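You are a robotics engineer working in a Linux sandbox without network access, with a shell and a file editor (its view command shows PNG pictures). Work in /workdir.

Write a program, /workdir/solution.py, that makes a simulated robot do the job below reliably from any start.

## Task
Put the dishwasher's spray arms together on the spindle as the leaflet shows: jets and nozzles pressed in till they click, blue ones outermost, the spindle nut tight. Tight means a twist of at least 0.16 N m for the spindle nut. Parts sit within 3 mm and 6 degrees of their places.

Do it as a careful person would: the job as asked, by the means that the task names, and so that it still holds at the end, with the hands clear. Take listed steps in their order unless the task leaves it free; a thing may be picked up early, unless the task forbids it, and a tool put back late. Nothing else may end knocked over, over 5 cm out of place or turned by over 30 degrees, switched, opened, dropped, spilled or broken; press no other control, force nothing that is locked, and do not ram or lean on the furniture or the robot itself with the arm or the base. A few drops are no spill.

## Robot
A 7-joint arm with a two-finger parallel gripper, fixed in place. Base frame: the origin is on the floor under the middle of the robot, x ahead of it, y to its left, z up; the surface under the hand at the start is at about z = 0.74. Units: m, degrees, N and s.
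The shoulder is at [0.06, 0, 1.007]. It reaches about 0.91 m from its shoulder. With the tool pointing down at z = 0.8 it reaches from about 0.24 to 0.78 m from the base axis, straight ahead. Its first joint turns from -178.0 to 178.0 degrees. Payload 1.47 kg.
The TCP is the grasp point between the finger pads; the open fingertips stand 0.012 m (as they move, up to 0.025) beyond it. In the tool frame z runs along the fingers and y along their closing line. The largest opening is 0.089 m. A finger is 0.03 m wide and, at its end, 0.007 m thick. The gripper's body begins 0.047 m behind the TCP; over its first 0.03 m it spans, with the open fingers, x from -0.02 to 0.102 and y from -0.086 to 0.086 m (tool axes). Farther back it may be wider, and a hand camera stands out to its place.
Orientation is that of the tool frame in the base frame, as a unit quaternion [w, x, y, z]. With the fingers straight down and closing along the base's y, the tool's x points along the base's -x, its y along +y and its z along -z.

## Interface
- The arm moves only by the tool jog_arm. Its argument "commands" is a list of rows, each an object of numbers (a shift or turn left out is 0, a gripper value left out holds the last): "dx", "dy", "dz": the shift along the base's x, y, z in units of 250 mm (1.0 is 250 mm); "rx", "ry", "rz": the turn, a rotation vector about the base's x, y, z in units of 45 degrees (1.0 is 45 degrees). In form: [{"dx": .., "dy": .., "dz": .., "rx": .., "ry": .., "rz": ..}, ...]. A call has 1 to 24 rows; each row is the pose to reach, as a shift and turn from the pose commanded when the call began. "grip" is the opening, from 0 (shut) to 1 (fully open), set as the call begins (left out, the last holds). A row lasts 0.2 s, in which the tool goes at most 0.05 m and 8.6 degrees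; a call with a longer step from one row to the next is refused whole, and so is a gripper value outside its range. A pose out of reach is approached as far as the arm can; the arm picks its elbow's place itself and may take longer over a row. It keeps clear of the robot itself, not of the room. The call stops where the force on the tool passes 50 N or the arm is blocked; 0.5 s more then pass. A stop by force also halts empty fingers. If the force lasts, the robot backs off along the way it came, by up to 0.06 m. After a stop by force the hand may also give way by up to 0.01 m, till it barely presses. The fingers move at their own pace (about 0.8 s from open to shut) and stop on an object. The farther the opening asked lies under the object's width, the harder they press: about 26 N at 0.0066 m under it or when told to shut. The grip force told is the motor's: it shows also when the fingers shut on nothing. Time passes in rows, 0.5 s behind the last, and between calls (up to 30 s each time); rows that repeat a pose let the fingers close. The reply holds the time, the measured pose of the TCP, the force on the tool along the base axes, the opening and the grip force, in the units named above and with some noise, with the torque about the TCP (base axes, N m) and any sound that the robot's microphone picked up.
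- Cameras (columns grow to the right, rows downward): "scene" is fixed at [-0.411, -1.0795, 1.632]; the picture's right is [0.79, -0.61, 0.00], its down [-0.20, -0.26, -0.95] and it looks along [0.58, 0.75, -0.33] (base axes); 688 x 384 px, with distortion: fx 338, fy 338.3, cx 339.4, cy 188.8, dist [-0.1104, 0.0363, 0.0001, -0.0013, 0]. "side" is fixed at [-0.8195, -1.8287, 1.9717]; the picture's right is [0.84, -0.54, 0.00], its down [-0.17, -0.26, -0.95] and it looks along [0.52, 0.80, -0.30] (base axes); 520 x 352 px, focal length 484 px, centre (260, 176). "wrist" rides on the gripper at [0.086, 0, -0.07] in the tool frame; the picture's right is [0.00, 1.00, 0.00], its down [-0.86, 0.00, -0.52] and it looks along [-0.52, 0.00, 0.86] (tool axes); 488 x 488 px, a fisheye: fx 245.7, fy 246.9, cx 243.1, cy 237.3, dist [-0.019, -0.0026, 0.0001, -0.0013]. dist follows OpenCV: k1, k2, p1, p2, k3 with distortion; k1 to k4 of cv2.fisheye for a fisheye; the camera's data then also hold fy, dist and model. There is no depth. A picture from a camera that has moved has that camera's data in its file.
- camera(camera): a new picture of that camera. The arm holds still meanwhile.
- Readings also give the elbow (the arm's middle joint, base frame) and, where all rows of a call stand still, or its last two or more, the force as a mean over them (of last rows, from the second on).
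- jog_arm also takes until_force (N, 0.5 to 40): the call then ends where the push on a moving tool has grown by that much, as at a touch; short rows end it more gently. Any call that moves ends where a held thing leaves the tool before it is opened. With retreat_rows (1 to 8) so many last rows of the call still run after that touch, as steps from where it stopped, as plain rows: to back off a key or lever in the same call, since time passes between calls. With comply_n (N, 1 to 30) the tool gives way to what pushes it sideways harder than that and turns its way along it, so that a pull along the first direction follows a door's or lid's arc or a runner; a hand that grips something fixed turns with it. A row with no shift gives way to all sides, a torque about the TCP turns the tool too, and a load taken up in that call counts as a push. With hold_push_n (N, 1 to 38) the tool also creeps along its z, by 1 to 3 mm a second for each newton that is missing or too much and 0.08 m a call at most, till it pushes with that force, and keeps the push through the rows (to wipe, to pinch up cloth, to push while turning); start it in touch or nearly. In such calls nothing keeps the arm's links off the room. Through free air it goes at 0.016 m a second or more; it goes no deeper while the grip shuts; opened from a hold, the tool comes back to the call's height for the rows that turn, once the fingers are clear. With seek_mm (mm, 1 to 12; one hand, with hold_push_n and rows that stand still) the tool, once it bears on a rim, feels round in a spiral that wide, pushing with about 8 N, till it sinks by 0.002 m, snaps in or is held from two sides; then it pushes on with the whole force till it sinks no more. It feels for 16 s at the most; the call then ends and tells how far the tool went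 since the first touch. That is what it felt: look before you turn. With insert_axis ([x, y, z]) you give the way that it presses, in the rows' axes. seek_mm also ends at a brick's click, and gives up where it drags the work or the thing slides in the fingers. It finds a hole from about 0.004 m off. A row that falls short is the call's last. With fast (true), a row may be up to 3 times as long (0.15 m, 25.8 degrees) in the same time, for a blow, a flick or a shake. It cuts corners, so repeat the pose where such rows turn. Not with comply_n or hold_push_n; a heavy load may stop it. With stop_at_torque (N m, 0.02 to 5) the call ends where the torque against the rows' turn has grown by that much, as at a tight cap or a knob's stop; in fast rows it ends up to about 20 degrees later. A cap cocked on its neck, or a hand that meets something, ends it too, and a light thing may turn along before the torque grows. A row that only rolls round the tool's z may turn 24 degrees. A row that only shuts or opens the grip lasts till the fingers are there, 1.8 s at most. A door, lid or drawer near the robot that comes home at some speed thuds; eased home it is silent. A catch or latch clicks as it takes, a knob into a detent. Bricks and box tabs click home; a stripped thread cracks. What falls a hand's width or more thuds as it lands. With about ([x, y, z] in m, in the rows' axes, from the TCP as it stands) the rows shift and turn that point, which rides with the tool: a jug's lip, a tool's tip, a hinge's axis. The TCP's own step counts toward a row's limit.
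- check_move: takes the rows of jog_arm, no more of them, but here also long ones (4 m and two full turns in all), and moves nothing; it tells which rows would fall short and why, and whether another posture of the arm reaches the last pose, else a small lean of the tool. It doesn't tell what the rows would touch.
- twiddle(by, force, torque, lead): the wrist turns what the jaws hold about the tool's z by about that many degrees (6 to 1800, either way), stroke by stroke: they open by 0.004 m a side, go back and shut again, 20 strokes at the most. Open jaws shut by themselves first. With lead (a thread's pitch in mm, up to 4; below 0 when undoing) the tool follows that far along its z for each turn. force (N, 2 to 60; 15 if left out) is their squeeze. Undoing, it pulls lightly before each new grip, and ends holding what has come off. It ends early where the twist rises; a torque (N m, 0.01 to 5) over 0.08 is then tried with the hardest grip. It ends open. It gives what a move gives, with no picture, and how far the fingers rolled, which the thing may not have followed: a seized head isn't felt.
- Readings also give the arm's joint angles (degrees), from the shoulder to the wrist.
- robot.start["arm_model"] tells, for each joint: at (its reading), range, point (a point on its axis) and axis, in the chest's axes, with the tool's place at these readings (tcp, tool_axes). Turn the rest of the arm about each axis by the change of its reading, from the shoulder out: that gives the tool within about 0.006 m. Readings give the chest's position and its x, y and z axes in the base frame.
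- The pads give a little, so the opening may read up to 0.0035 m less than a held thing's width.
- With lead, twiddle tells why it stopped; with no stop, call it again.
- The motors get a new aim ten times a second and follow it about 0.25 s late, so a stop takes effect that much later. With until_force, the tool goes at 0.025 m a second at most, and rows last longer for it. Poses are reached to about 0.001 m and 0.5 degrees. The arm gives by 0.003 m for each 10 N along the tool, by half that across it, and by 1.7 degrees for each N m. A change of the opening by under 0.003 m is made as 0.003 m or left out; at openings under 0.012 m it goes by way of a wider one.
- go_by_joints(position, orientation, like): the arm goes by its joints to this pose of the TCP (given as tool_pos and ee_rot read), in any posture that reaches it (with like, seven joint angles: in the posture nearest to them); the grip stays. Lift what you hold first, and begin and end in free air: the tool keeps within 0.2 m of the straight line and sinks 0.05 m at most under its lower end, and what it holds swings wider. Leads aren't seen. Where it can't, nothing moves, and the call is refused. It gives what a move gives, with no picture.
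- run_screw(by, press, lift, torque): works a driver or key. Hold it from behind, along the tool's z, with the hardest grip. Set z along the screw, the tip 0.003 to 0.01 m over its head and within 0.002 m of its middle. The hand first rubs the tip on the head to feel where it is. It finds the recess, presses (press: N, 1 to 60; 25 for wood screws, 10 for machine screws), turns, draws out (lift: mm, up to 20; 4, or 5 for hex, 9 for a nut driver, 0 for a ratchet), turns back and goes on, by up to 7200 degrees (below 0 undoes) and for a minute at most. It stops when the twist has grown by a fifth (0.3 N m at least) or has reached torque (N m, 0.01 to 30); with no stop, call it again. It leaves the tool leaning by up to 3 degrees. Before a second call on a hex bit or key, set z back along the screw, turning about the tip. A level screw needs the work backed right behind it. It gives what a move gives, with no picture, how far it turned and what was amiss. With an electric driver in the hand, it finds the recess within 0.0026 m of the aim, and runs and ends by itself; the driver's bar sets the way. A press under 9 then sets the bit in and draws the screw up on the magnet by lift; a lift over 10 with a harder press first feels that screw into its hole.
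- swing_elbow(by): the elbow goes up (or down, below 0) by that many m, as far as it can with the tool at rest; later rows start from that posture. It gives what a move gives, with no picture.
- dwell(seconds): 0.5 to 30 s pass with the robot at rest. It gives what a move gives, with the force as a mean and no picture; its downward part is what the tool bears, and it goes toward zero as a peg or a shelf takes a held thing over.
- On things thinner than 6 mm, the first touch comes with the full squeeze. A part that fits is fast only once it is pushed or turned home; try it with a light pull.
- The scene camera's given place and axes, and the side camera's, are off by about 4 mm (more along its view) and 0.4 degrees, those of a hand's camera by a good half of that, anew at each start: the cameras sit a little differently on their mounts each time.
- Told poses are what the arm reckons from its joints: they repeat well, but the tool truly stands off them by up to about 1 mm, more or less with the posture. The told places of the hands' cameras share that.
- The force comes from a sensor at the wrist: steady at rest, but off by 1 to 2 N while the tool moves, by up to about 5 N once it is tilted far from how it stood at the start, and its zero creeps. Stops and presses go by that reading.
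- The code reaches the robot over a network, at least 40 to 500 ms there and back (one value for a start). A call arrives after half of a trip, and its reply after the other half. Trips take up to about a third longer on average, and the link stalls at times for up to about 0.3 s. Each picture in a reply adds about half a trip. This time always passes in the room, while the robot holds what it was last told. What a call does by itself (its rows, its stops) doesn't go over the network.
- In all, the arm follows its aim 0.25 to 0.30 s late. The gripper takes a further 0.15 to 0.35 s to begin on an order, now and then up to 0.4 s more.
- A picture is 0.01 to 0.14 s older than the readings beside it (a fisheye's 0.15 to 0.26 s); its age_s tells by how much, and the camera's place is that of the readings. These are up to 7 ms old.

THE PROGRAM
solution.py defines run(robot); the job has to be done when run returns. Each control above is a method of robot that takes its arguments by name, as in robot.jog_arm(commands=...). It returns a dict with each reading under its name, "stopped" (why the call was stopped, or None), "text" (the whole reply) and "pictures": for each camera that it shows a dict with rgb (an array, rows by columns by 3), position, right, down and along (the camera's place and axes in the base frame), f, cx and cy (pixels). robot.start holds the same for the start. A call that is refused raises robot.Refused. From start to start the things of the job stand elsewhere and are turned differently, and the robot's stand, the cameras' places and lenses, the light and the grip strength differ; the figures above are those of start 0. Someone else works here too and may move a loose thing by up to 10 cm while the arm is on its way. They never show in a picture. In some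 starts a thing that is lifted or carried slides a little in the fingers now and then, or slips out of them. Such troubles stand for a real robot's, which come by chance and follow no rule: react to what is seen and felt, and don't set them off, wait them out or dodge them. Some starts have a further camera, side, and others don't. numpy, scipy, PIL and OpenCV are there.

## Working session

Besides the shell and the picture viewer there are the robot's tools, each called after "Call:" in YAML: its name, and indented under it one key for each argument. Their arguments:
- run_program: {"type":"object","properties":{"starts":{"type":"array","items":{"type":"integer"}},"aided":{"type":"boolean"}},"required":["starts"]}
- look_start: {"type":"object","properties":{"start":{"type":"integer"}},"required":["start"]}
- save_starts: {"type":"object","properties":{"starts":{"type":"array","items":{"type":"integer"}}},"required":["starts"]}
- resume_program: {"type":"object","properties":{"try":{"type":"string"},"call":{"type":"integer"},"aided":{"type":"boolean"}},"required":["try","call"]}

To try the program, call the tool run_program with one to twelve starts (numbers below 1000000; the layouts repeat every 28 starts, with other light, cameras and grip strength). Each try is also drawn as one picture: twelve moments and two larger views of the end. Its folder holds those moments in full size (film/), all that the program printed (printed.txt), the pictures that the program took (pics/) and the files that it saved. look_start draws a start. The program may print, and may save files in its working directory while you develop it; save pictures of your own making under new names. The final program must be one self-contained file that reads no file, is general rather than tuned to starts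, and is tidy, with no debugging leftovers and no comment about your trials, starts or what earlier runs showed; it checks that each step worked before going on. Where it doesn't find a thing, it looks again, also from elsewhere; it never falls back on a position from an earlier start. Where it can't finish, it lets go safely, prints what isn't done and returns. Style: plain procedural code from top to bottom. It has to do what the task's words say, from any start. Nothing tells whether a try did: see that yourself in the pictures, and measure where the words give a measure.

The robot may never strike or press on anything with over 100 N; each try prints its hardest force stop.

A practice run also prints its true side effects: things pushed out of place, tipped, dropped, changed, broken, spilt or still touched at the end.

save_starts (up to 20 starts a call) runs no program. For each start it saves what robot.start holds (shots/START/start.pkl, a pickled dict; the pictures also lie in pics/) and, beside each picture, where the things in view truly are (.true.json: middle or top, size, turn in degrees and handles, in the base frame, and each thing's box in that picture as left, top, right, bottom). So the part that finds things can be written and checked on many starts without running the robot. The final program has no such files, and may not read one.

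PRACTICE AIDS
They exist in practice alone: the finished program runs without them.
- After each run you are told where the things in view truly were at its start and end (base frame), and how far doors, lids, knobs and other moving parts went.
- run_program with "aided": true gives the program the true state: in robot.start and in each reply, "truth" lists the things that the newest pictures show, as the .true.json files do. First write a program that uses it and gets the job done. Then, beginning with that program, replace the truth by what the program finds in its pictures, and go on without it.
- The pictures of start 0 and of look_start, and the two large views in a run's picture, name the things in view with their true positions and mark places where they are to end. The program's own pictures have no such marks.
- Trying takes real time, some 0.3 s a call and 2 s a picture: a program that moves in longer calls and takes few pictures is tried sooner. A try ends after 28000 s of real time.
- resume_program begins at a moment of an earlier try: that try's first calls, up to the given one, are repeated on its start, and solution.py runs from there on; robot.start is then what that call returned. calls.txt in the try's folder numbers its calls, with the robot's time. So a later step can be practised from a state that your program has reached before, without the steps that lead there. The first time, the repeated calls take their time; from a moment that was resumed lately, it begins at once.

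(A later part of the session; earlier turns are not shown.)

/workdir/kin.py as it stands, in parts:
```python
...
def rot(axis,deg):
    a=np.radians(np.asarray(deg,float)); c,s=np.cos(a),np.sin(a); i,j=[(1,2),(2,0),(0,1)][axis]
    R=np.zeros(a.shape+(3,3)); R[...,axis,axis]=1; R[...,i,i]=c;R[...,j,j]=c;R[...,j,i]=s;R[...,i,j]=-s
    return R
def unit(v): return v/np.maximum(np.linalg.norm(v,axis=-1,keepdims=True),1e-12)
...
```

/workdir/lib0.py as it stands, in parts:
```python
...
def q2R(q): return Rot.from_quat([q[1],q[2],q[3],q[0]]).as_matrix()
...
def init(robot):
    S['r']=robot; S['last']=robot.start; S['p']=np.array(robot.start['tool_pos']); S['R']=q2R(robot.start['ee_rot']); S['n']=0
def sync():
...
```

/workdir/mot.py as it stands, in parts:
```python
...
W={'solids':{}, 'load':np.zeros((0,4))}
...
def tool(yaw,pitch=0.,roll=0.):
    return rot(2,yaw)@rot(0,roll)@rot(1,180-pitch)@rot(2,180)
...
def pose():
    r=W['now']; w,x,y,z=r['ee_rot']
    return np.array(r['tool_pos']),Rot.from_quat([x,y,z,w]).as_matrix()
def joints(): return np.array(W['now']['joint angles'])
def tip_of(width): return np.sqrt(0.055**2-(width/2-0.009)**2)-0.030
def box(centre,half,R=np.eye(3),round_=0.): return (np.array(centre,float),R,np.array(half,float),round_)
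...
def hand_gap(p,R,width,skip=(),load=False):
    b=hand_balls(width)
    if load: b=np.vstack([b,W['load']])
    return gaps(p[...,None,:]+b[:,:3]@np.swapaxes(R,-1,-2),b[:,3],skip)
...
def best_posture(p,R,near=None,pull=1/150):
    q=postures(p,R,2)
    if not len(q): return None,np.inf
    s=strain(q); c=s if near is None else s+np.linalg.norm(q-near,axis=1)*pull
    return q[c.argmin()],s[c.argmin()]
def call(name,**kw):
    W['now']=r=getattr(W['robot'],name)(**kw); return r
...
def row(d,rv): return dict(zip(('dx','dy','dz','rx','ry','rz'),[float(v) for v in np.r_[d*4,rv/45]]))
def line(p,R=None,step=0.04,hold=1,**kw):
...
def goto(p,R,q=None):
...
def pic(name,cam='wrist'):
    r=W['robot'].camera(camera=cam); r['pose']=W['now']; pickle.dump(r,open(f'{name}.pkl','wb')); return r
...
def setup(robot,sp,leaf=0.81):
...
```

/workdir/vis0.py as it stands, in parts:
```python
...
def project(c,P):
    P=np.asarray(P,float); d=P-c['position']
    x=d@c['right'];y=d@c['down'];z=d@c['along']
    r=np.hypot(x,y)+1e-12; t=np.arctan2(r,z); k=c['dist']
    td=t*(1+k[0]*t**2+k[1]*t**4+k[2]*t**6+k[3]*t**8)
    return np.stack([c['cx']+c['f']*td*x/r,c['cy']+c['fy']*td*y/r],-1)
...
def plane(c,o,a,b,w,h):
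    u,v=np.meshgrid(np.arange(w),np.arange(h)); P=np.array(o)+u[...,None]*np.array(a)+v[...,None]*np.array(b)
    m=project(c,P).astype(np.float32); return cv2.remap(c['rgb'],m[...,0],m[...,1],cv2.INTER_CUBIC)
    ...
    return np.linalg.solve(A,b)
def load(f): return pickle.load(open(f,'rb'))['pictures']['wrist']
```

View /workdir/tmp/a.png

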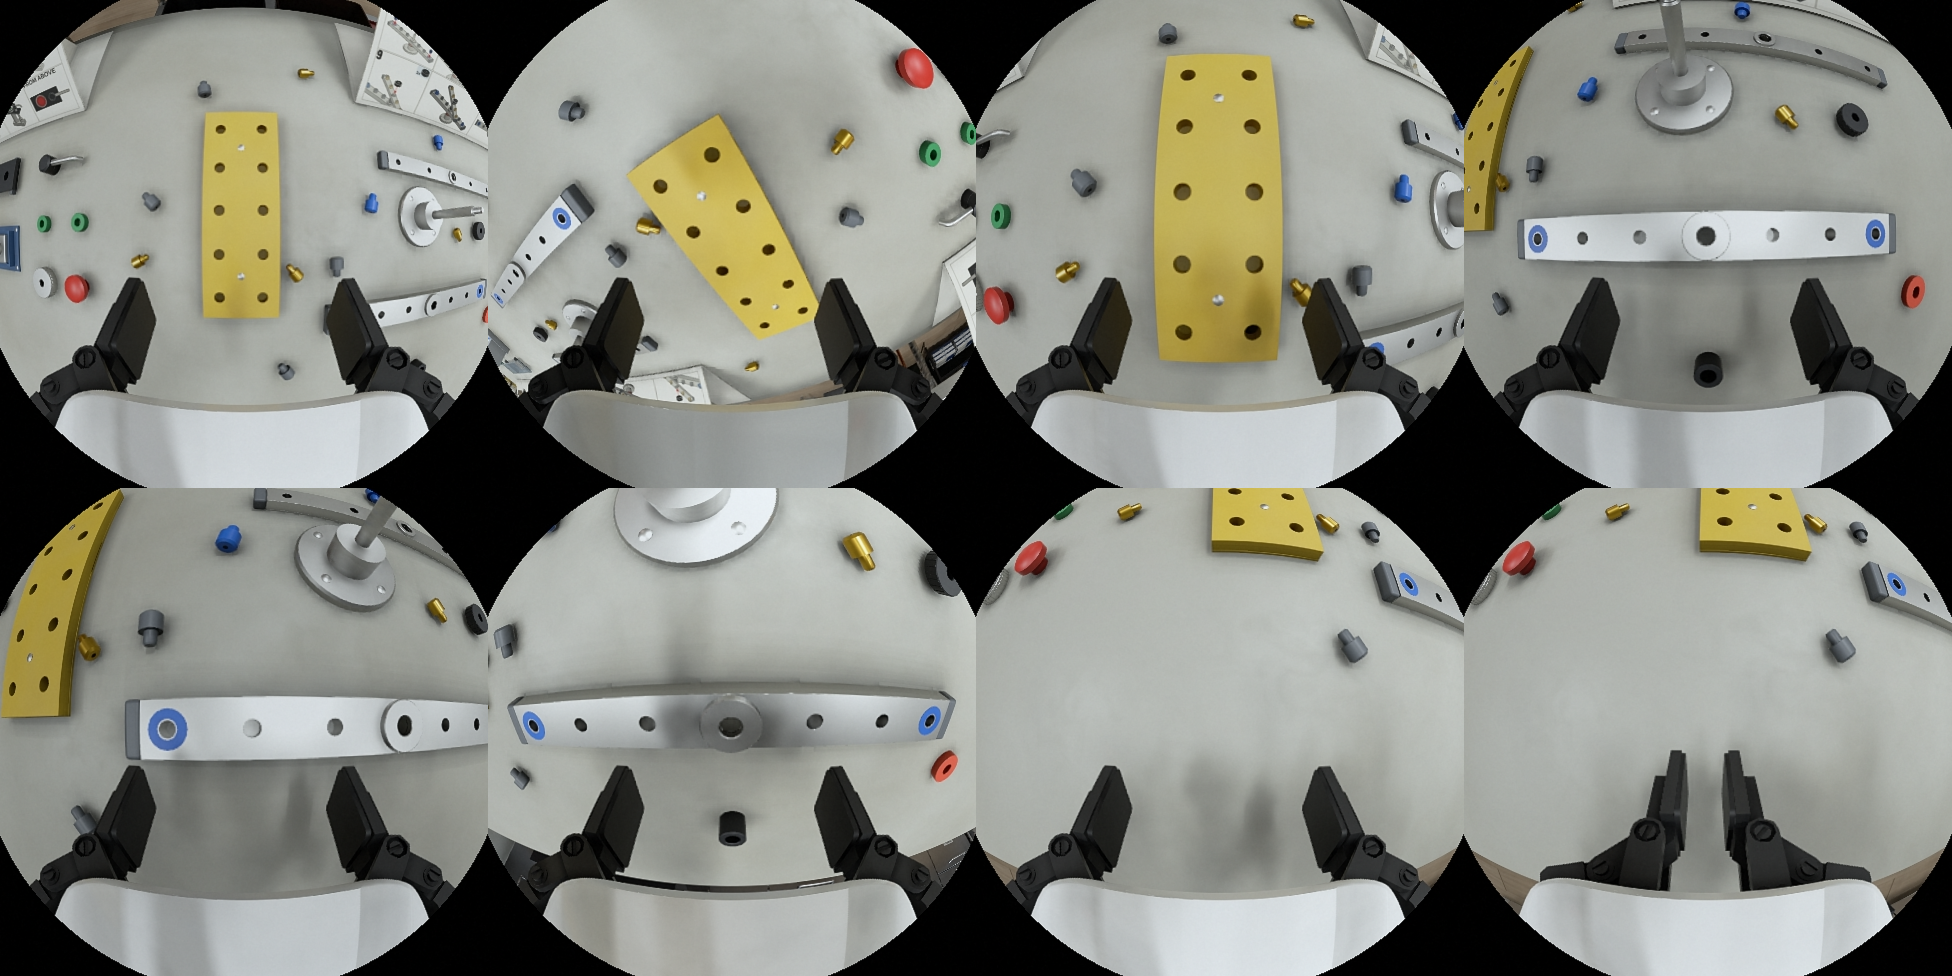

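View /workdir/tmp/b.png

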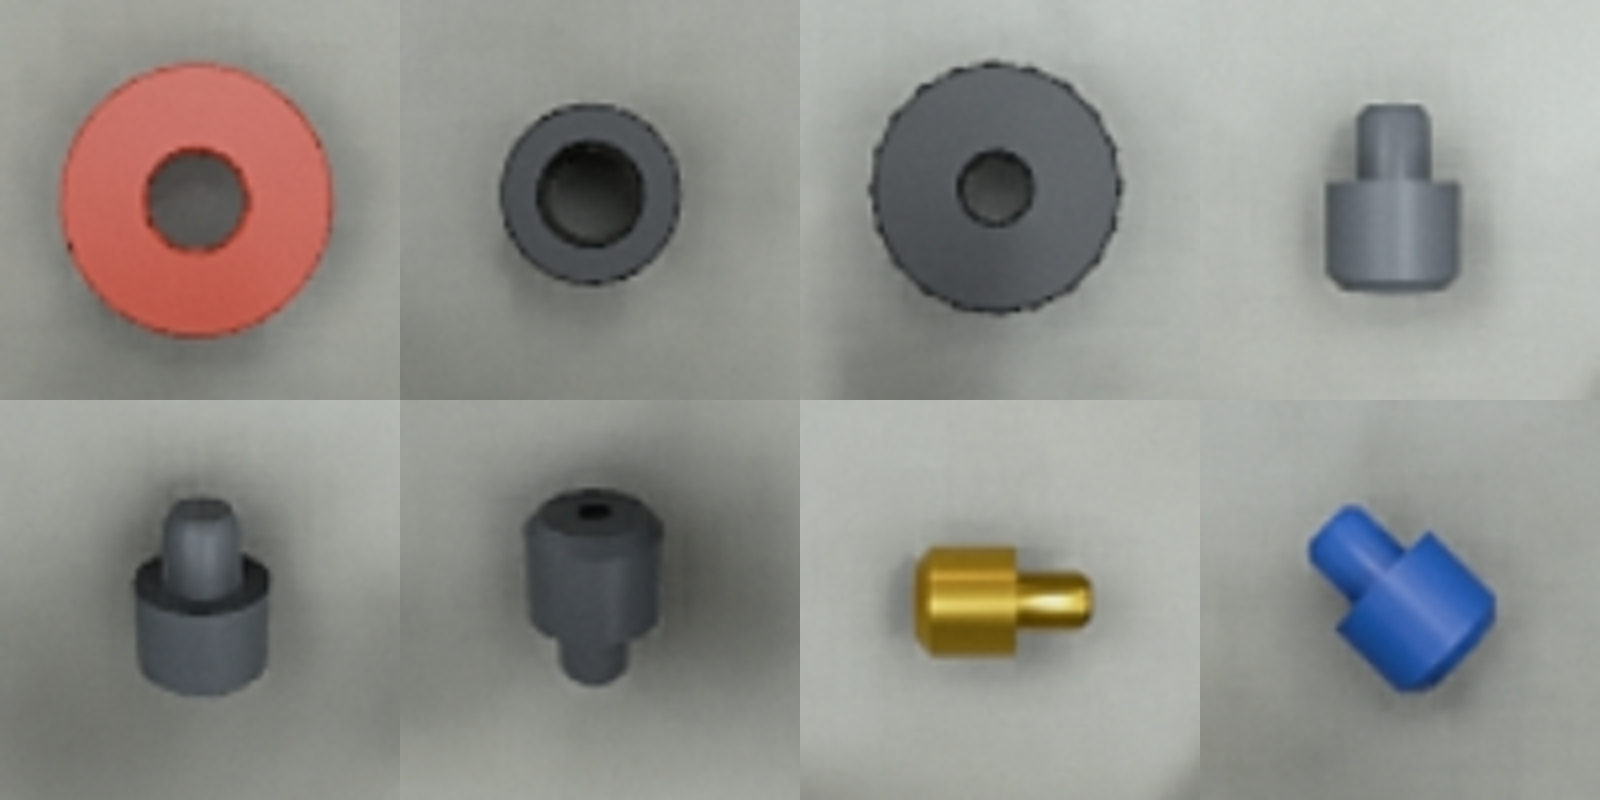

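```bash
cd /workdir; cat > t_cal.py <<'E'
from vis0 import *
from kin import *
from lib0 import q2R
from scipy.optimize import least_squares
from scipy import ndimage as ni
np.set_printoptions(precision=2,suppress=True,linewidth=150)
def sample(img,uv):
    s=uv.shape[:-1]; m=uv.reshape(-1,2); 
    return np.stack([ni.map_coordinates(img[...,k],[m[:,1],m[:,0]],order=3,mode='nearest') for k in range(img.shape[2])],-1).reshape(s+(-1,))
def edges(c,P,T,reach):
    uv=project(c,P); t=unit(project(c,P+T*1e-4)-uv); n=np.stack([t[:,1],-t[:,0]],1)
    s=np.arange(-reach-.5,reach+.51,.25); v=sample(c['rgb'].astype(float),uv[:,None]+s[:,None]*n[:,None])
    g=np.linalg.norm(v[:,4:]-v[:,:-4],axis=2); k=g[:,1:-1].argmax(1)+1; i=np.arange(len(k))
    a,b,d=g[i,k-1],g[i,k],g[i,k+1]; o=s[2:-2][k]+.25*np.clip((a-d)/(2*(a-2*b+d)-1e-9),-.5,.5)
    return uv+o[:,None]*n,n,b
rs=[pickle.load(open(f'runs/007_start0/g{i}.pkl','rb')) for i in range(9)]
cs=[r['pictures']['wrist'] for r in rs]
obs=[]
for i,c in enumerate(cs):
    im=plane(c,[0.5,0,0.754],[0.0005,0,0],[0,0.0005,0],600,240).astype(float)
    y=(im[...,0]-im[...,2]>70)&(im[...,0]>130); h=ni.binary_fill_holes(y)&~y; lab,n=ni.label(h)
    for k in range(1,n+1):
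        m=lab==k
        if 200<m.sum()<600 and im[m].mean()<110:
            v,u=ni.center_of_mass(m); p=np.array([0.5+u*.0005,v*.0005,0.754]); r=0.0055
            a=np.linspace(0,2*np.pi,32,endpoint=False); D=np.stack([np.cos(a),np.sin(a),0*a],1); T=np.stack([-np.sin(a),np.cos(a),0*a],1)
            for it in range(3):
                uv,nn,g=edges(c,p+r*D,T,2)
                x=least_squares(lambda x:np.sum((project(c,np.r_[x[:2],.754]+x[2]*D)-uv)*nn,1),np.r_[p[:2],r],loss='soft_l1',f_scale=.2,x_scale=.001).x; p[:2]=x[:2];r=x[2]
            obs.append((i,int(round((p[0]-0.65)/.05))+2,int(p[1]>0.06),project(c,p),r,p.copy()))
print(len(obs),np.median([o[4] for o in obs]))
for i in range(9): print(i,np.array([o[5][:2]*1e3-[550+50*o[1],35+50*o[2]] for o in obs if o[0]==i]).mean(0),sum(o[0]==i for o in obs))
CR=np.array([[0,1,0],[-0.856,0,-0.517],[-0.517,0,0.856]]);CR[1:]/=np.hypot(.856,.517)
def cam(i,x,mode):
    c=dict(cs[i]); 
    if mode==0: p=c['position']; M=np.array([c['right'],c['down'],c['along']])
    else:
        s=rs[i]['pose']; R=q2R(s['ee_rot']); p=s['tool_pos']+R@[0.0857,0,-0.0695]; M=CR@R.T
    c['position']=p+(x[:3]*1e-3)@CR.T@M; c['right'],c['down'],c['along']=Rot.from_rotvec(x[3:6],degrees=True).as_matrix()@M
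    return c
def res(x,mode):
    C=[cam(i,x,mode) for i in range(9)]
    return np.concatenate([project(C[o[0]],x[6:9]*1e-3+rot(2,x[9])@[(o[1]-2)*x[10]*1e-3,(o[2]-.5)*x[11]*1e-3,0])-o[3] for o in obs])
for mode in (0,1):
    s=least_squares(res,[0,0,0,0,0,0,650,60,754,0,50,50],args=(mode,)); print(s.x,s.fun.std())
    f=s.fun.reshape(-1,2); print(np.array([np.r_[f[[o[0]==i for o in obs]].mean(0),f[[o[0]==i for o in obs]].std(0)] for i in range(9)]).T)
    print(np.sqrt(np.diag(np.linalg.inv(s.jac.T@s.jac)))*s.fun.std())
E
python3 t_cal.py
```

```text
86 0.00621484428188299
0 [1.17 1.84] 10
1 [-2.54 -0.31] 10
2 [ 2.52 -1.61] 10
3 [-1.84 -2.98] 10
4 [ 1.16 -3.02] 9
5 [0.22 0.71] 10
6 [-0.69  0.6 ] 9
7 [ 2.81 -0.75] 9
8 [0.95 0.58] 9
[ -0.87   0.1    1.31   0.2   -0.54   0.03 649.56  58.93 755.22  -0.19  50.12  50.12] 0.1463557364470448
[[ 0.15 -0.22 -0.04  0.1   0.14 -0.08  0.17 -0.11 -0.09]
 [ 0.14  0.04 -0.21  0.07 -0.03  0.05  0.    0.08 -0.16]
 [ 0.07  0.09  0.08  0.1   0.11  0.05  0.09  0.08  0.06]
 [ 0.12  0.07  0.04  0.06  0.04  0.08  0.04  0.12  0.06]]
[0.15 0.08 0.23 0.02 0.02 0.11 0.04 0.06 0.05 0.11 0.06 0.07]
[ -0.51  -0.12   0.45   0.26  -0.56   0.52 650.22  59.59 756.04   0.3   50.21  50.22] 0.183079916209862
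[[ 0.26 -0.25 -0.    0.06 -0.05 -0.1   0.24  0.08 -0.24]
 [ 0.03  0.12  0.17 -0.26  0.15 -0.1   0.06 -0.17  0.  ]
 [ 0.09  0.09  0.07  0.08  0.09  0.08  0.11  0.11  0.12]
 [ 0.13  0.09  0.03  0.04  0.09  0.09  0.04  0.14  0.07]]
[0.19 0.1  0.28 0.03 0.03 0.14 0.05 0.07 0.07 0.13 0.08 0.09]
```

```bash
cd /workdir; python3 - <<'E'
from vis0 import *
L=lambda n: load(f'runs/007_start0/{n}.pkl')
g=lambda im:(255*(im/255.)**0.55).astype(np.uint8)
ims=[cv2.resize(g(L('f1')['rgb'][250:400,70:220,::-1]),(900,900),interpolation=cv2.INTER_CUBIC),cv2.resize(g(L('f0.2')['rgb'][250:400,166:316,::-1]),(900,900),interpolation=cv2.INTER_CUBIC)]
cv2.imwrite('tmp/a.png',np.hstack(ims))
E
```

```text
(no output)
```

View /workdir/tmp/a.png

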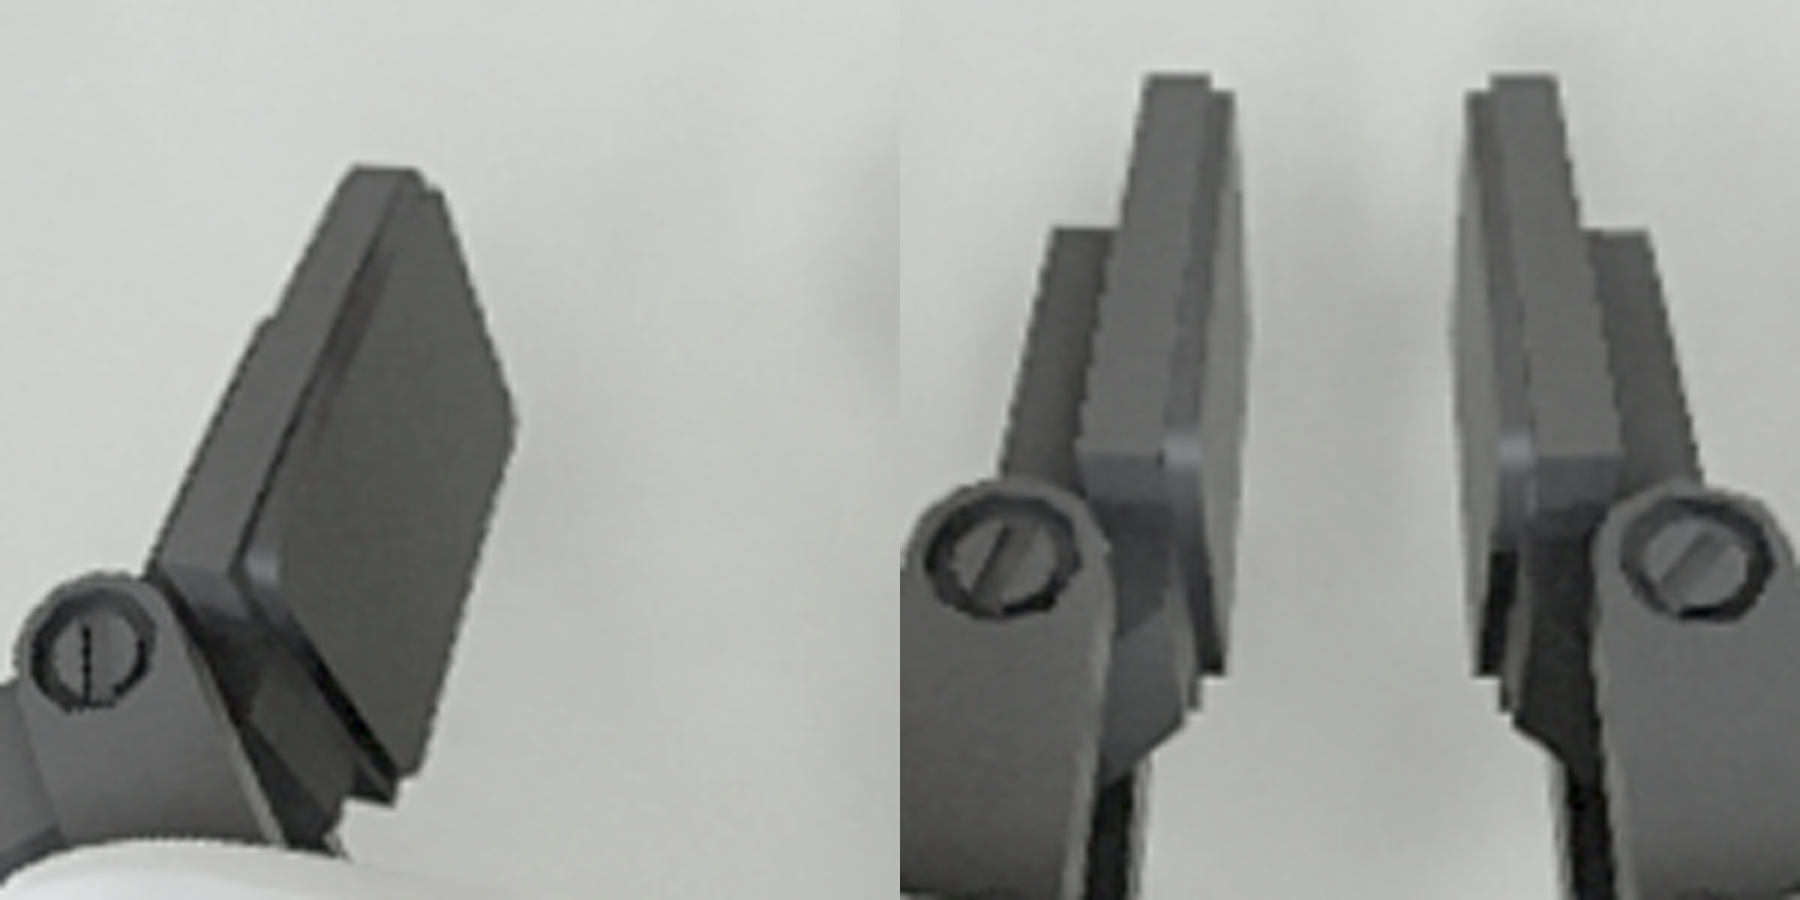

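```bash
cd /workdir; cat > exp.py <<'E'
def tr(name,r=None):
    return [t for t in (r or W['robot'].start)['truth'] if t['name']==name]
def say(tag,r=None):
    r=r or W['now']; extra=[l for l in r['text'].split('\n') if not l.startswith(('time_s','tool_pos','ee_rot','wrist_f','moment','width','grip_f','joint','elbow','chest'))]
    print(tag,r['time_s'],r['tool_pos'],'F',r['wrist_force'],'M',r['moment'],'w',r['width'],r['grip_force'],r['stopped'],extra)
def corner(width,R):
    return np.array([-0.015*np.sign(R[2,0]),0,tip_of(width)])
def grip(w): return call('jog_arm',commands=[row(np.zeros(3),np.zeros(3))],grip=float(np.clip(w/FULL,0,1)))
def show(r,*names):
    for t in r['truth']:
        if any(n in t['name'] for n in names): print('     T',t['name'],t['centre'],t['yaw'],t['tilt'],t['foot_top_z'])
E
cat > p.py <<'E'
def run(robot):
    np.set_printoptions(suppress=True,linewidth=150)
    sp=np.array([0.65,-0.21]); setup(robot,sp,0.80)
    for name,width,yaw,yaw2,seat in (('bearing ring',0.036,-40,-20,0.774),('wide wash arm',0.038,-89,-90,0.784)):
        t=tr(name)[0]; R=tool(yaw,30); a=np.r_[t['centre'][:2],0.741]; p=a-R@corner(width,R)
        goto(p+[0,0,0.06],R); grip(width+0.02); say('open')
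        line(p,R); line(p,R); say('down'); grip(0); say('shut')
        held=pose()[1].T@(np.r_[t['centre'][:2],0.74]-pose()[0])
        line(p+[0,0,0.16],R); say('lift'); show(pic(name[:4]+'0'),name)
        for k in [k for k in W['solids'] if k.startswith(name)]: del W['solids'][k]
        R=tool(yaw2,30); p=np.r_[sp,0.875]-R@held
        goto(p+[0,0,0.02],R); line(p,R); line(p,R); say('over'); show(pic(name[:4]+'1'),name)
        for z in (0.86,0.85,0.84,0.82,seat+0.01,seat-0.003):
            r=line(np.r_[sp,z]-R@held,R,step=0.0015,until_force=6); say('z%.3f'%z); print('  bottom',pose()[0]+pose()[1]@held)
            if r['stopped']: break
        show(pic(name[:4]+'2'),name)
        grip(width+0.02); say('open'); line(pose()[0]-R[:,2]*0.06+[0,0,0.05]); say('back'); show(pic(name[:4]+'3'),name)
E
cat kin.py mot.py exp.py p.py > solution.py
```

```text
(no output)
```

Call:
run_program:
  starts: [0]
  aided: true

```text
start 0: the program ran to its end; ended at 48 s after 32 calls; force stops 0; side effects: none; picture: runs/008_start0/film.png
truly, at the start (base frame, m): bearing ring middle [0.459, -0.454, 0.745], turned 16.0 degrees; wide wash arm middle [0.519, -0.226, 0.752], turned -89.0 degrees; spacer sleeve middle [0.407, -0.228, 0.752], turned 156.0 degrees; narrow rinse arm middle [0.717, -0.284, 0.749], turned -93.0 degrees; blue drive jet middle [0.664, -0.11, 0.749], turned -27.0 degrees; grey wash jet middle [0.583, -0.058, 0.749], turned -177.0 degrees; grey wash jet middle [0.664, 0.171, 0.749], turned 47.0 degrees; grey wash jet middle [0.445, 0.002, 0.749], turned 37.0 degrees; grey wash jet middle [0.819, 0.11, 0.749], turned 9.0 degrees; brass rinse nozzle middle [0.623, -0.298, 0.747], turned -172.0 degrees; brass rinse nozzle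 middle [0.591, 0.185, 0.747], turned -63.0 degrees; brass rinse nozzle middle [0.578, -0.003, 0.747], turned 42.0 degrees; spindle nut middle [0.631, -0.366, 0.749], turned 73.0 degrees
truly, at the end (base frame, m): bearing ring middle [0.65, -0.205, 0.78], turned 26.0 degrees; wide wash arm middle [0.652, -0.216, 0.872], turned -90.0 degrees; spacer sleeve middle [0.407, -0.228, 0.752], turned 156.0 degrees; narrow rinse arm middle [0.717, -0.284, 0.749], turned -93.0 degrees; grey wash jet middle [0.583, -0.058, 0.749], turned -177.0 degrees; blue drive jet middle [0.775, -0.266, 0.749], turned -157.0 degrees; brass rinse nozzle middle [0.623, -0.298, 0.747], turned -172.0 degrees; brass rinse nozzle middle [0.578, -0.003, 0.747], turned 42.0 degrees; spindle nut middle [0.631, -0.366, 0.749], turned 73.0 degrees; spray arm leaflet middle [0.907, -0.316, 0.873], turned -91.0 degrees
097, 0.895] F [-0.1, 1.8, 0.7] M [0.03, -0.08, 0.0] w 0.0357 26.1 stopped in row 11: the force on the tool changed by as much as was asked; the commanded pose now lies on the row's line, as far along as the tool got ["stopped in row 11: the force on the tool changed by as much as was asked; the commanded pose now lies on the row's line, as far along as the tool got"]
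  bottom [ 0.65064709 -0.20902114  0.86479247]
     T bearing ring [0.65, -0.209, 0.87] 36.0 2 [0.864, 0.876]
open 22.1 [0.651, -0.2111, 0.8953] F [-0.2, 0.2, -0.2] M [-0.03, -0.03, -0.01] w 0.0557 0.0 None ['mean force: [-0.22, 1.13, 0.27]']
back 23.6 [0.6229, -0.2009, 0.9975] F [-0.4, 0.2, 0.1] M [-0.03, -0.03, -0.01] w 0.0557 0.1 None []
     T bearing ring [0.65, -0.205, 0.78] 26.0 0 [0.775, 0.785]
  gbj [ -2.  16. -17. 126. -43.  36. 106.] -> [ 0.9  0.  -1.  -0.   0.6 -0.2 -0.5] [0.2 0.2 0.1] None 27.4
open 28.9 [0.5193, -0.2268, 0.8295] F [-0.3, -0.2, 0.3] M [0.05, -0.03, 0.02] w 0.0589 0.0 None ['mean force: [-0.39, -0.18, 0.36]']
down 31.5 [0.5194, -0.2268, 0.7692] F [-0.5, -0.2, 0.3] M [0.04, -0.06, 0.03] w 0.0589 0.0 None []
shut 32.8 [0.5193, -0.2269, 0.7692] F [-0.5, -0.3, 0.3] M [-0.12, -0.09, -0.05] w 0.0361 25.8 None ['mean force: [-0.53, -0.24, 0.51]']
lift 34.8 [0.5192, -0.2258, 0.9295] F [-0.4, -0.1, -2.3] M [0.03, -0.05, 0.03] w 0.0361 25.8 None []
     T wide wash arm [0.519, -0.225, 0.912] -89.0 0 [0.899, 0.925]
  gbj [ -3.  29. -10.  91. -29.  58.  94.] -> [ 1.2  0.1 -1.5  0.   0.5 -0.1 -0.2] [0.  0.1 1. ] None 37.5
over 40.7 [0.6505, -0.2105, 0.9047] F [-0.4, -0.3, -2.4] M [0.05, -0.05, 0.02] w 0.0361 26.3 None []
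     T wide wash arm [0.651, -0.21, 0.887] -90.0 0 [0.874, 0.9]
z0.860 43.9 [0.6508, -0.2109, 0.8951] F [-0.6, 0.0, -1.5] M [0.05, -0.05, 0.03] w 0.0361 25.9 stopped in row 11: the force on the tool changed by as much as was asked; the commanded pose now lies on the row's line, as far along as the tool got ["stopped in row 11: the force on the tool changed by as much as was asked; the commanded pose now lies on the row's line, as far along as the tool got"]
  bottom [ 0.65063884 -0.20994374  0.86590069]
     T wide wash arm [0.651, -0.21, 0.878] -90.0 0 [0.865, 0.89]
open 45.8 [0.6505, -0.2106, 0.895] F [-0.2, -0.1, 0.6] M [0.06, -0.02, 0.0] w 0.0575 0.1 None ['mean force: [-0.37, -0.14, -0.25]']
back 47.4 [0.6505, -0.1805, 0.9971] F [-0.4, -0.1, 0.5] M [0.06, -0.04, 0.01] w 0.0575 0.1 None []
     T wide wash arm [0.652, -0.216, 0.872] -90.0 36 [0.756, 0.987]
```

```bash
cd /workdir; cat $(ls -d runs/* | tail -1)/printed.txt
```

```text
  gbj [ -2.  35. -48. 116.  77.  24. -66.] -> [-1.8 -1.   2.1  0.  -1.4 -0.9  0.5] [-0.1 -0.4  0.4] None 4.7
open 6.2 [0.4595, -0.455, 0.8299] F [-0.6, 0.1, -0.1] M [-0.03, -0.07, 0.03] w 0.0559 0.1 None ['mean force: [-0.54, 0.13, -0.01]']
down 8.8 [0.4591, -0.4549, 0.7703] F [-0.6, 0.5, -0.1] M [-0.08, -0.08, -0.02] w 0.0559 0.0 None []
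shut 10.9 [0.4592, -0.455, 0.7702] F [-0.3, 0.4, 0.2] M [-0.05, -0.03, -0.01] w 0.0361 26.3 None ['mean force: [-0.45, 0.39, 0.15]']
lift 12.7 [0.4599, -0.4542, 0.9295] F [-0.6, 0.1, -0.3] M [-0.03, -0.07, 0.02] w 0.0361 25.8 None []
     T bearing ring [0.46, -0.453, 0.904] 16.0 0 [0.899, 0.909]
  gbj [ 32.  28. -55. 113.  47.  26. -32.] -> [-1.7 -1.1  2.2  0.2 -2.7 -0.9  1.9] [ 0.5  1.7 -0.3] None 14.6
over 17.1 [0.6504, -0.2102, 0.9057] F [-0.5, 0.4, -0.4] M [-0.06, -0.06, -0.02] w 0.0357 26.4 None []
     T bearing ring [0.65, -0.209, 0.88] 36.0 0 [0.875, 0.885]
z0.860 20.3 [0.651, -0.2097, 0.895] F [-0.1, 1.8, 0.7] M [0.03, -0.08, 0.0] w 0.0357 26.1 stopped in row 11: the force on the tool changed by as much as was asked; the commanded pose now lies on the row's line, as far along as the tool got ["stopped in row 11: the force on the tool changed by as much as was asked; the commanded pose now lies on the row's line, as far along as the tool got"]
  bottom [ 0.65064709 -0.20902114  0.86479247]
     T bearing ring [0.65, -0.209, 0.87] 36.0 2 [0.864, 0.876]
open 22.1 [0.651, -0.2111, 0.8953] F [-0.2, 0.2, -0.2] M [-0.03, -0.03, -0.01] w 0.0557 0.0 None ['mean force: [-0.22, 1.13, 0.27]']
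back 23.6 [0.6229, -0.2009, 0.9975] F [-0.4, 0.2, 0.1] M [-0.03, -0.03, -0.01] w 0.0557 0.1 None []
     T bearing ring [0.65, -0.205, 0.78] 26.0 0 [0.775, 0.785]
  gbj [ -2.  16. -17. 126. -43.  36. 106.] -> [ 0.9  0.  -1.  -0.   0.6 -0.2 -0.5] [0.2 0.2 0.1] None 27.4
open 28.9 [0.5193, -0.2268, 0.8295] F [-0.3, -0.2, 0.3] M [0.05, -0.03, 0.02] w 0.0589 0.0 None ['mean force: [-0.39, -0.18, 0.36]']
down 31.5 [0.5194, -0.2268, 0.7692] F [-0.5, -0.2, 0.3] M [0.04, -0.06, 0.03] w 0.0589 0.0 None []
shut 32.8 [0.5193, -0.2269, 0.7692] F [-0.5, -0.3, 0.3] M [-0.12, -0.09, -0.05] w 0.0361 25.8 None ['mean force: [-0.53, -0.24, 0.51]']
lift 34.8 [0.5192, -0.2258, 0.9295] F [-0.4, -0.1, -2.3] M [0.03, -0.05, 0.03] w 0.0361 25.8 None []
     T wide wash arm [0.519, -0.225, 0.912] -89.0 0 [0.899, 0.925]
  gbj [ -3.  29. -10.  91. -29.  58.  94.] -> [ 1.2  0.1 -1.5  0.   0.5 -0.1 -0.2] [0.  0.1 1. ] None 37.5
over 40.7 [0.6505, -0.2105, 0.9047] F [-0.4, -0.3, -2.4] M [0.05, -0.05, 0.02] w 0.0361 26.3 None []
     T wide wash arm [0.651, -0.21, 0.887] -90.0 0 [0.874, 0.9]
z0.860 43.9 [0.6508, -0.2109, 0.8951] F [-0.6, 0.0, -1.5] M [0.05, -0.05, 0.03] w 0.0361 25.9 stopped in row 11: the force on the tool changed by as much as was asked; the commanded pose now lies on the row's line, as far along as the tool got ["stopped in row 11: the force on the tool changed by as much as was asked; the commanded pose now lies on the row's line, as far along as the tool got"]
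  bottom [ 0.65063884 -0.20994374  0.86590069]
     T wide wash arm [0.651, -0.21, 0.878] -90.0 0 [0.865, 0.89]
open 45.8 [0.6505, -0.2106, 0.895] F [-0.2, -0.1, 0.6] M [0.06, -0.02, 0.0] w 0.0575 0.1 None ['mean force: [-0.37, -0.14, -0.25]']
back 47.4 [0.6505, -0.1805, 0.9971] F [-0.4, -0.1, 0.5] M [0.06, -0.04, 0.01] w 0.0575 0.1 None []
     T wide wash arm [0.652, -0.216, 0.872] -90.0 36 [0.756, 0.987]
```

```bash
cd /workdir; cat >> exp.py <<'E'
_log=open('log.txt','w')
def print(*a):
    _log.write(' '.join(str(x) for x in a)+'\n'); _log.flush()
def say(tag,r=None):
    r=r or W['now']; extra=[l[:150] for l in r['text'].split('\n') if not l.startswith(('time_s','tool_pos','ee_rot','wrist_f','moment','width','grip_f','joint','elbow','chest','stopped'))]
    print(tag,r['time_s'],r['tool_pos'],'F',r['wrist_force'],'M',r['moment'],'w',r['width'],r['grip_force'],(r['stopped'] or '')[:40],extra)
E
cat > p.py <<'E'
def run(robot):
    np.set_printoptions(suppress=True,linewidth=150,precision=4)
    sp=np.array([0.65,-0.205]); setup(robot,sp,0.80)
    for name,width,yaw,yaw2,seat in (('bearing ring',0.036,-40,-20,0.775),('wide wash arm',0.038,-89,-90,0.785)):
        t=tr(name)[0]; R=tool(yaw,30); a=np.r_[t['centre'][:2],0.741]; p=a-R@corner(width,R)
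        goto(p+[0,0,0.06],R); grip(width+0.02)
        line(p,R); line(p,R); grip(0); say('shut')
        held=pose()[1].T@(np.r_[t['centre'][:2],0.74]-pose()[0])
        line(p+[0,0,0.16],R)
        for k in [k for k in W['solids'] if k.startswith(name)]: del W['solids'][k]
        R=tool(yaw2,30); p=np.r_[sp,0.875]-R@held
        goto(p+[0,0,0.02],R); line(p,R); line(p,R); say('over'); show(pic(name[:4]+'1'),name)
        for z in (0.86,0.84,0.82,seat+0.01,seat-0.003):
            r=line(np.r_[sp,z]-R@held,R,step=0.0015,until_force=6); say('z%.3f'%z); print('  bottom',pose()[0]+pose()[1]@held)
            if r['stopped']: break
        show(pic(name[:4]+'2'),name)
        grip(width+0.02); say('open'); line(pose()[0]-R[:,2]*0.06+[0,0,0.05]); say('back'); show(pic(name[:4]+'3'),name)
    W['solids']['wide']=box([0.65,-0.205,0.796],[0.019,0.18,0.011])
    t=[t for t in tr('grey wash jet') if t['centre'][0]<0.5][0]; s=rot(2,t['yaw'])[:,0]; R=tool(t['yaw']+180,-5)
    base=np.array(t['centre'])+0.002*s
    b=np.array([-0.016,0,tip_of(0.018)]); p=base-0.0015*s-R@b; p[2]=0.741-(R@corner(0.018,R))[2]
    goto(p+[0,0,0.05],R); grip(0.034); line(p,R); line(p,R); pic('jet0'); grip(0); say('shut'); pic('jet1')
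    held=pose()[1].T@(base-pose()[0]); print('held',held)
    line(p+[0,0,0.16],R); show(pic('jet2'),'grey')
    hole=np.array([0.65,-0.255,0.805]); R=tool(25,85); p=hole-R@held
    q,sc=best_posture(p,R); print(q,sc,hand_gap(p,R,0.018))
    goto(p+[0,0,0.05],R); say('hover'); show(pic('jet3'),'grey','wide')
    line(p+[0,0,0.014],R); line(p+[0,0,0.014],R); say('over'); print(joints()); show(pic('jet4'),'grey','wide')
E
cat kin.py mot.py exp.py p.py > solution.py
```

```text
(no output)
```

Call:
run_program:
  starts: [0]
  aided: true

```text
start 0: the program ran to its end; ended at 97 s after 54 calls; force stops 0; side effects: none; picture: runs/009_start0/film.png
truly, at the start (base frame, m): bearing ring middle [0.459, -0.454, 0.745], turned 16.0 degrees; wide wash arm middle [0.519, -0.226, 0.752], turned -89.0 degrees; spacer sleeve middle [0.407, -0.228, 0.752], turned 156.0 degrees; narrow rinse arm middle [0.717, -0.284, 0.749], turned -93.0 degrees; blue drive jet middle [0.664, -0.11, 0.749], turned -27.0 degrees; grey wash jet middle [0.583, -0.058, 0.749], turned -177.0 degrees; grey wash jet middle [0.664, 0.171, 0.749], turned 47.0 degrees; grey wash jet middle [0.445, 0.002, 0.749], turned 37.0 degrees; grey wash jet middle [0.819, 0.11, 0.749], turned 9.0 degrees; brass rinse nozzle middle [0.623, -0.298, 0.747], turned -172.0 degrees; brass rinse nozzle middle [0.591, 0.185, 0.747], turned -63.0 degrees; brass rinse nozzle middle [0.578, -0.003, 0.747], turned 42.0 degrees; spindle nut middle [0.631, -0.366, 0.749], turned 73.0 degrees
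truly, at the end (base frame, m): bearing ring middle [0.65, -0.206, 0.78], turned 34.0 degrees; wide wash arm middle [0.651, -0.205, 0.797], turned -90.0 degrees; spacer sleeve middle [0.407, -0.228, 0.752], turned 156.0 degrees; narrow rinse arm middle [0.717, -0.284, 0.749], turned -93.0 degrees; grey wash jet middle [0.583, -0.058, 0.749], turned -177.0 degrees; grey wash jet middle [0.664, 0.171, 0.749], turned 47.0 degrees; grey wash jet middle [0.819, 0.11, 0.749], turned 9.0 degrees; blue drive jet middle [0.775, -0.266, 0.749], turned -157.0 degrees; brass rinse nozzle middle [0.853, -0.033, 0.747], turned -65.0 degrees; brass rinse nozzle middle [0.591, 0.185, 0.747], turned -63.0 degrees; brass rinse nozzle middle [0.578, -0.003, 0.747], turned 42.0 degrees; spindle nut middle [0.631, -0.366, 0.749], turned 73.0 degrees; spray arm leaflet middle [0.907, -0.316, 0.873], turned -91.0 degrees
```

```bash
cd /workdir; cat $(ls -d runs/* | tail -1)/log.txt
```

```text
  gbj [ -2.  35. -48. 116.  77.  24. -66.] -> [-1.8 -1.   2.1  0.  -1.4 -0.9  0.5] [-0.1 -0.4  0.4] None 4.7
shut 10.4 [0.4596, -0.4549, 0.7704] F [-0.3, 0.3, 0.1] M [-0.04, -0.03, 0.0] w 0.0357 25.9  ['mean force: [-0.46, 0.22, 0.1]']
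  gbj [ 34.  28. -56. 113.  48.  27. -32.] -> [-2.6 -2.   3.3  0.4 -3.6 -1.3  2.3] [0.6 1.5 0.2] None 13.6
over 15.9 [0.6512, -0.2052, 0.9061] F [-0.5, 0.1, -0.2] M [-0.01, -0.06, 0.0] w 0.0357 25.9  []
     T bearing ring [0.65, -0.205, 0.881] 36.0 0 [0.876, 0.886]
z0.860 19.5 [0.6509, -0.2061, 0.8901] F [-0.5, 0.2, -0.1] M [-0.02, -0.05, 0.0] w 0.0357 26.4  []
  bottom [ 0.6501 -0.2054  0.8597]
z0.840 23.2 [0.6513, -0.2061, 0.8704] F [-0.6, 0.4, -0.3] M [-0.06, -0.07, -0.02] w 0.0357 25.5  []
  bottom [ 0.6505 -0.2054  0.84  ]
z0.820 27.0 [0.6508, -0.2058, 0.8499] F [-0.3, 0.3, -0.5] M [-0.05, -0.05, -0.02] w 0.0357 25.6  []
  bottom [ 0.65   -0.2051  0.8195]
z0.785 32.6 [0.6508, -0.206, 0.8169] F [-0.3, 0.3, -0.1] M [-0.05, -0.02, -0.02] w 0.0357 25.7  []
  bottom [ 0.65   -0.2053  0.7865]
z0.772 34.6 [0.6509, -0.2053, 0.8142] F [-0.9, 0.6, -0.3] M [-0.07, -0.08, -0.03] w 0.0357 25.9 stopped in row 6: the force on the tool  []
  bottom [ 0.65   -0.2048  0.7838]
     T bearing ring [0.65, -0.205, 0.789] 36.0 0 [0.784, 0.794]
open 36.3 [0.6509, -0.2054, 0.8143] F [-0.3, 0.4, 0.0] M [-0.05, -0.04, -0.02] w 0.0557 0.0  ['mean force: [-0.37, 0.38, 0.03]']
back 37.9 [0.6219, -0.195, 0.9163] F [-0.3, 0.5, -0.2] M [-0.06, -0.04, -0.03] w 0.0557 0.1  []
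     T bearing ring [0.65, -0.206, 0.78] 34.0 0 [0.775, 0.785]
  gbj [ -2.  16. -17. 126. -43.  36. 106.] -> [ 0.9  0.  -1.   0.2 -0.1 -0.4  0.1] [-0.  -0.4 -0.3] None 41.9
shut 47.5 [0.5197, -0.2266, 0.7696] F [-0.5, -0.3, 0.3] M [-0.02, -0.02, 0.05] w 0.0361 25.8  ['mean force: [-0.43, -0.16, 0.48]']
  gbj [ -6.  28.  -4.  91. -32.  60.  96.] -> [ 1.4 -0.  -1.8  0.4  0.9 -0.7 -0.4] [ 0.   0.8 -1. ] None 50.9
over 53.2 [0.6507, -0.2051, 0.905] F [-0.4, -0.3, -2.2] M [0.06, -0.05, 0.02] w 0.0361 26.1  []
     T wide wash arm [0.651, -0.204, 0.887] -90.0 0 [0.874, 0.9]
z0.860 56.8 [0.6505, -0.2055, 0.8892] F [-0.6, 0.0, -2.1] M [0.03, -0.07, 0.03] w 0.0361 25.6  []
  bottom [ 0.6499 -0.205   0.8596]
z0.840 60.5 [0.6503, -0.2058, 0.8697] F [-0.7, -0.1, -2.0] M [0.06, -0.02, 0.02] w 0.0361 26.4  []
  bottom [ 0.6497 -0.2053  0.8401]
z0.820 64.3 [0.6505, -0.2057, 0.8499] F [-2.5, -1.4, -1.3] M [0.01, -0.02, 0.04] w 0.0361 25.7  []
  bottom [ 0.6499 -0.2052  0.8203]
z0.795 68.7 [0.6506, -0.2055, 0.8246] F [-3.0, -1.7, -1.4] M [0.01, 0.0, 0.03] w 0.0361 25.7  []
  bottom [ 0.65  -0.205  0.795]
z0.782 71.2 [0.6505, -0.2057, 0.8147] F [-1.2, -1.1, -2.1] M [0.04, -0.04, 0.03] w 0.0361 25.8 stopped in row 9: the force on the tool  []
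  bottom [ 0.6499 -0.2052  0.7851]
     T wide wash arm [0.651, -0.205, 0.797] -90.0 0 [0.784, 0.81]
open 73.1 [0.6512, -0.205, 0.8149] F [-0.4, -0.2, 0.3] M [0.04, -0.05, 0.03] w 0.0575 0.1  ['mean force: [-1.02, -0.2, -0.21]']
back 74.7 [0.6508, -0.1747, 0.9168] F [-0.6, -0.1, 0.2] M [0.03, -0.07, 0.04] w 0.0575 0.2  []
     T wide wash arm [0.651, -0.205, 0.797] -90.0 0 [0.785, 0.809]
  gbj [-11.  -5.   9. 152.   8.  29. 134.] -> [ 3.8 -0.1 -3.8  0.1 -0.7 -0.2  0.6] [-0.7  0.4 -0.2] None 77.2
shut 83.0 [0.4307, -0.0085, 0.7675] F [0.0, 0.4, -0.2] M [-0.07, 0.0, -0.01] w 0.0 20.7  ['mean force: [-0.04, 0.32, -0.23]']
held [-0.0181 -0.0001  0.0201]
     T grey wash jet [0.583, -0.058, 0.749] -177.0 90 [0.74, 0.758]
     T grey wash jet [0.39, -0.042, 0.749] 135.0 90 [0.737, 0.761]
     T grey wash jet [0.819, 0.11, 0.749] 9.0 90 [0.74, 0.758]
[  -4.5226   58.6623  -46.8934  109.3093  132.3852  103.2564 -140.    ] 0.7144156684910473 0.00018066786153863278
  gbj [  -5.   40.  -46.  113.  120.   94. -136.] -> [-2.1 -1.3  2.5 -0.2 -1.3 -1.4 -0.8] [-0.3 -0.4  0.2] None 92.9
hover 94.3 [0.6334, -0.2624, 0.8744] F [-0.4, 0.9, -0.6] M [0.03, -0.07, -0.14] w 0.0 20.3  []
     T wide wash arm [0.651, -0.205, 0.797] -90.0 0 [0.785, 0.809]
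     T grey wash jet [0.583, -0.058, 0.749] -177.0 90 [0.74, 0.758]
     T grey wash jet [0.664, 0.171, 0.749] 47.0 90 [0.74, 0.758]
     T grey wash jet [0.819, 0.11, 0.749] 9.0 90 [0.74, 0.758]
over 97.0 [0.6337, -0.263, 0.8391] F [-0.5, 0.8, -0.3] M [0.01, -0.04, -0.14] w 0.0 21.3  []
[ -11.3   51.2  -38.7  109.3  124.6   96.7 -143. ]
     T wide wash arm [0.651, -0.205, 0.797] -90.0 0 [0.785, 0.809]
     T grey wash jet [0.583, -0.058, 0.749] -177.0 90 [0.74, 0.758]
     T grey wash jet [0.664, 0.171, 0.749] 47.0 90 [0.74, 0.758]
     T grey wash jet [0.819, 0.11, 0.749] 9.0 90 [0.74, 0.758]
```

```bash
cd /workdir; cat > tmp/v.py <<'E'
import sys,glob; sys.path.insert(0,'/workdir')
from vis0 import *
# usage: v.py run crop(x0,y0,size) scale cols names...
run=sorted(glob.glob(f'/workdir/runs/{sys.argv[1]}*'))[-1]; x,y,s=map(int,sys.argv[2].split(',')); out=int(sys.argv[3]); cols=int(sys.argv[4]); ims=[]
for n in sys.argv[5:]:
    im=load(f'{run}/{n}.pkl')['rgb'] if not n.isdigit() else cv2.imread(f'{run}/pics/{int(n):03d}_wrist.png')[:,:,::-1]
    im=cv2.resize(im[y:y+s,x:x+s,::-1],(out,out),interpolation=cv2.INTER_CUBIC); cv2.putText(im,n,(5,18),0,0.6,(0,0,255),2); ims.append(im)
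while len(ims)%cols: ims.append(ims[0]*0)
cv2.imwrite('/workdir/tmp/a.png',np.vstack([np.hstack(ims[r:r+cols]) for r in range(0,len(ims),cols)]))
E
python3 tmp/v.py 009 120,160,250 450 3 bear1 wide1 jet0 jet1 jet3 jet4
```

```text
(no output)
```

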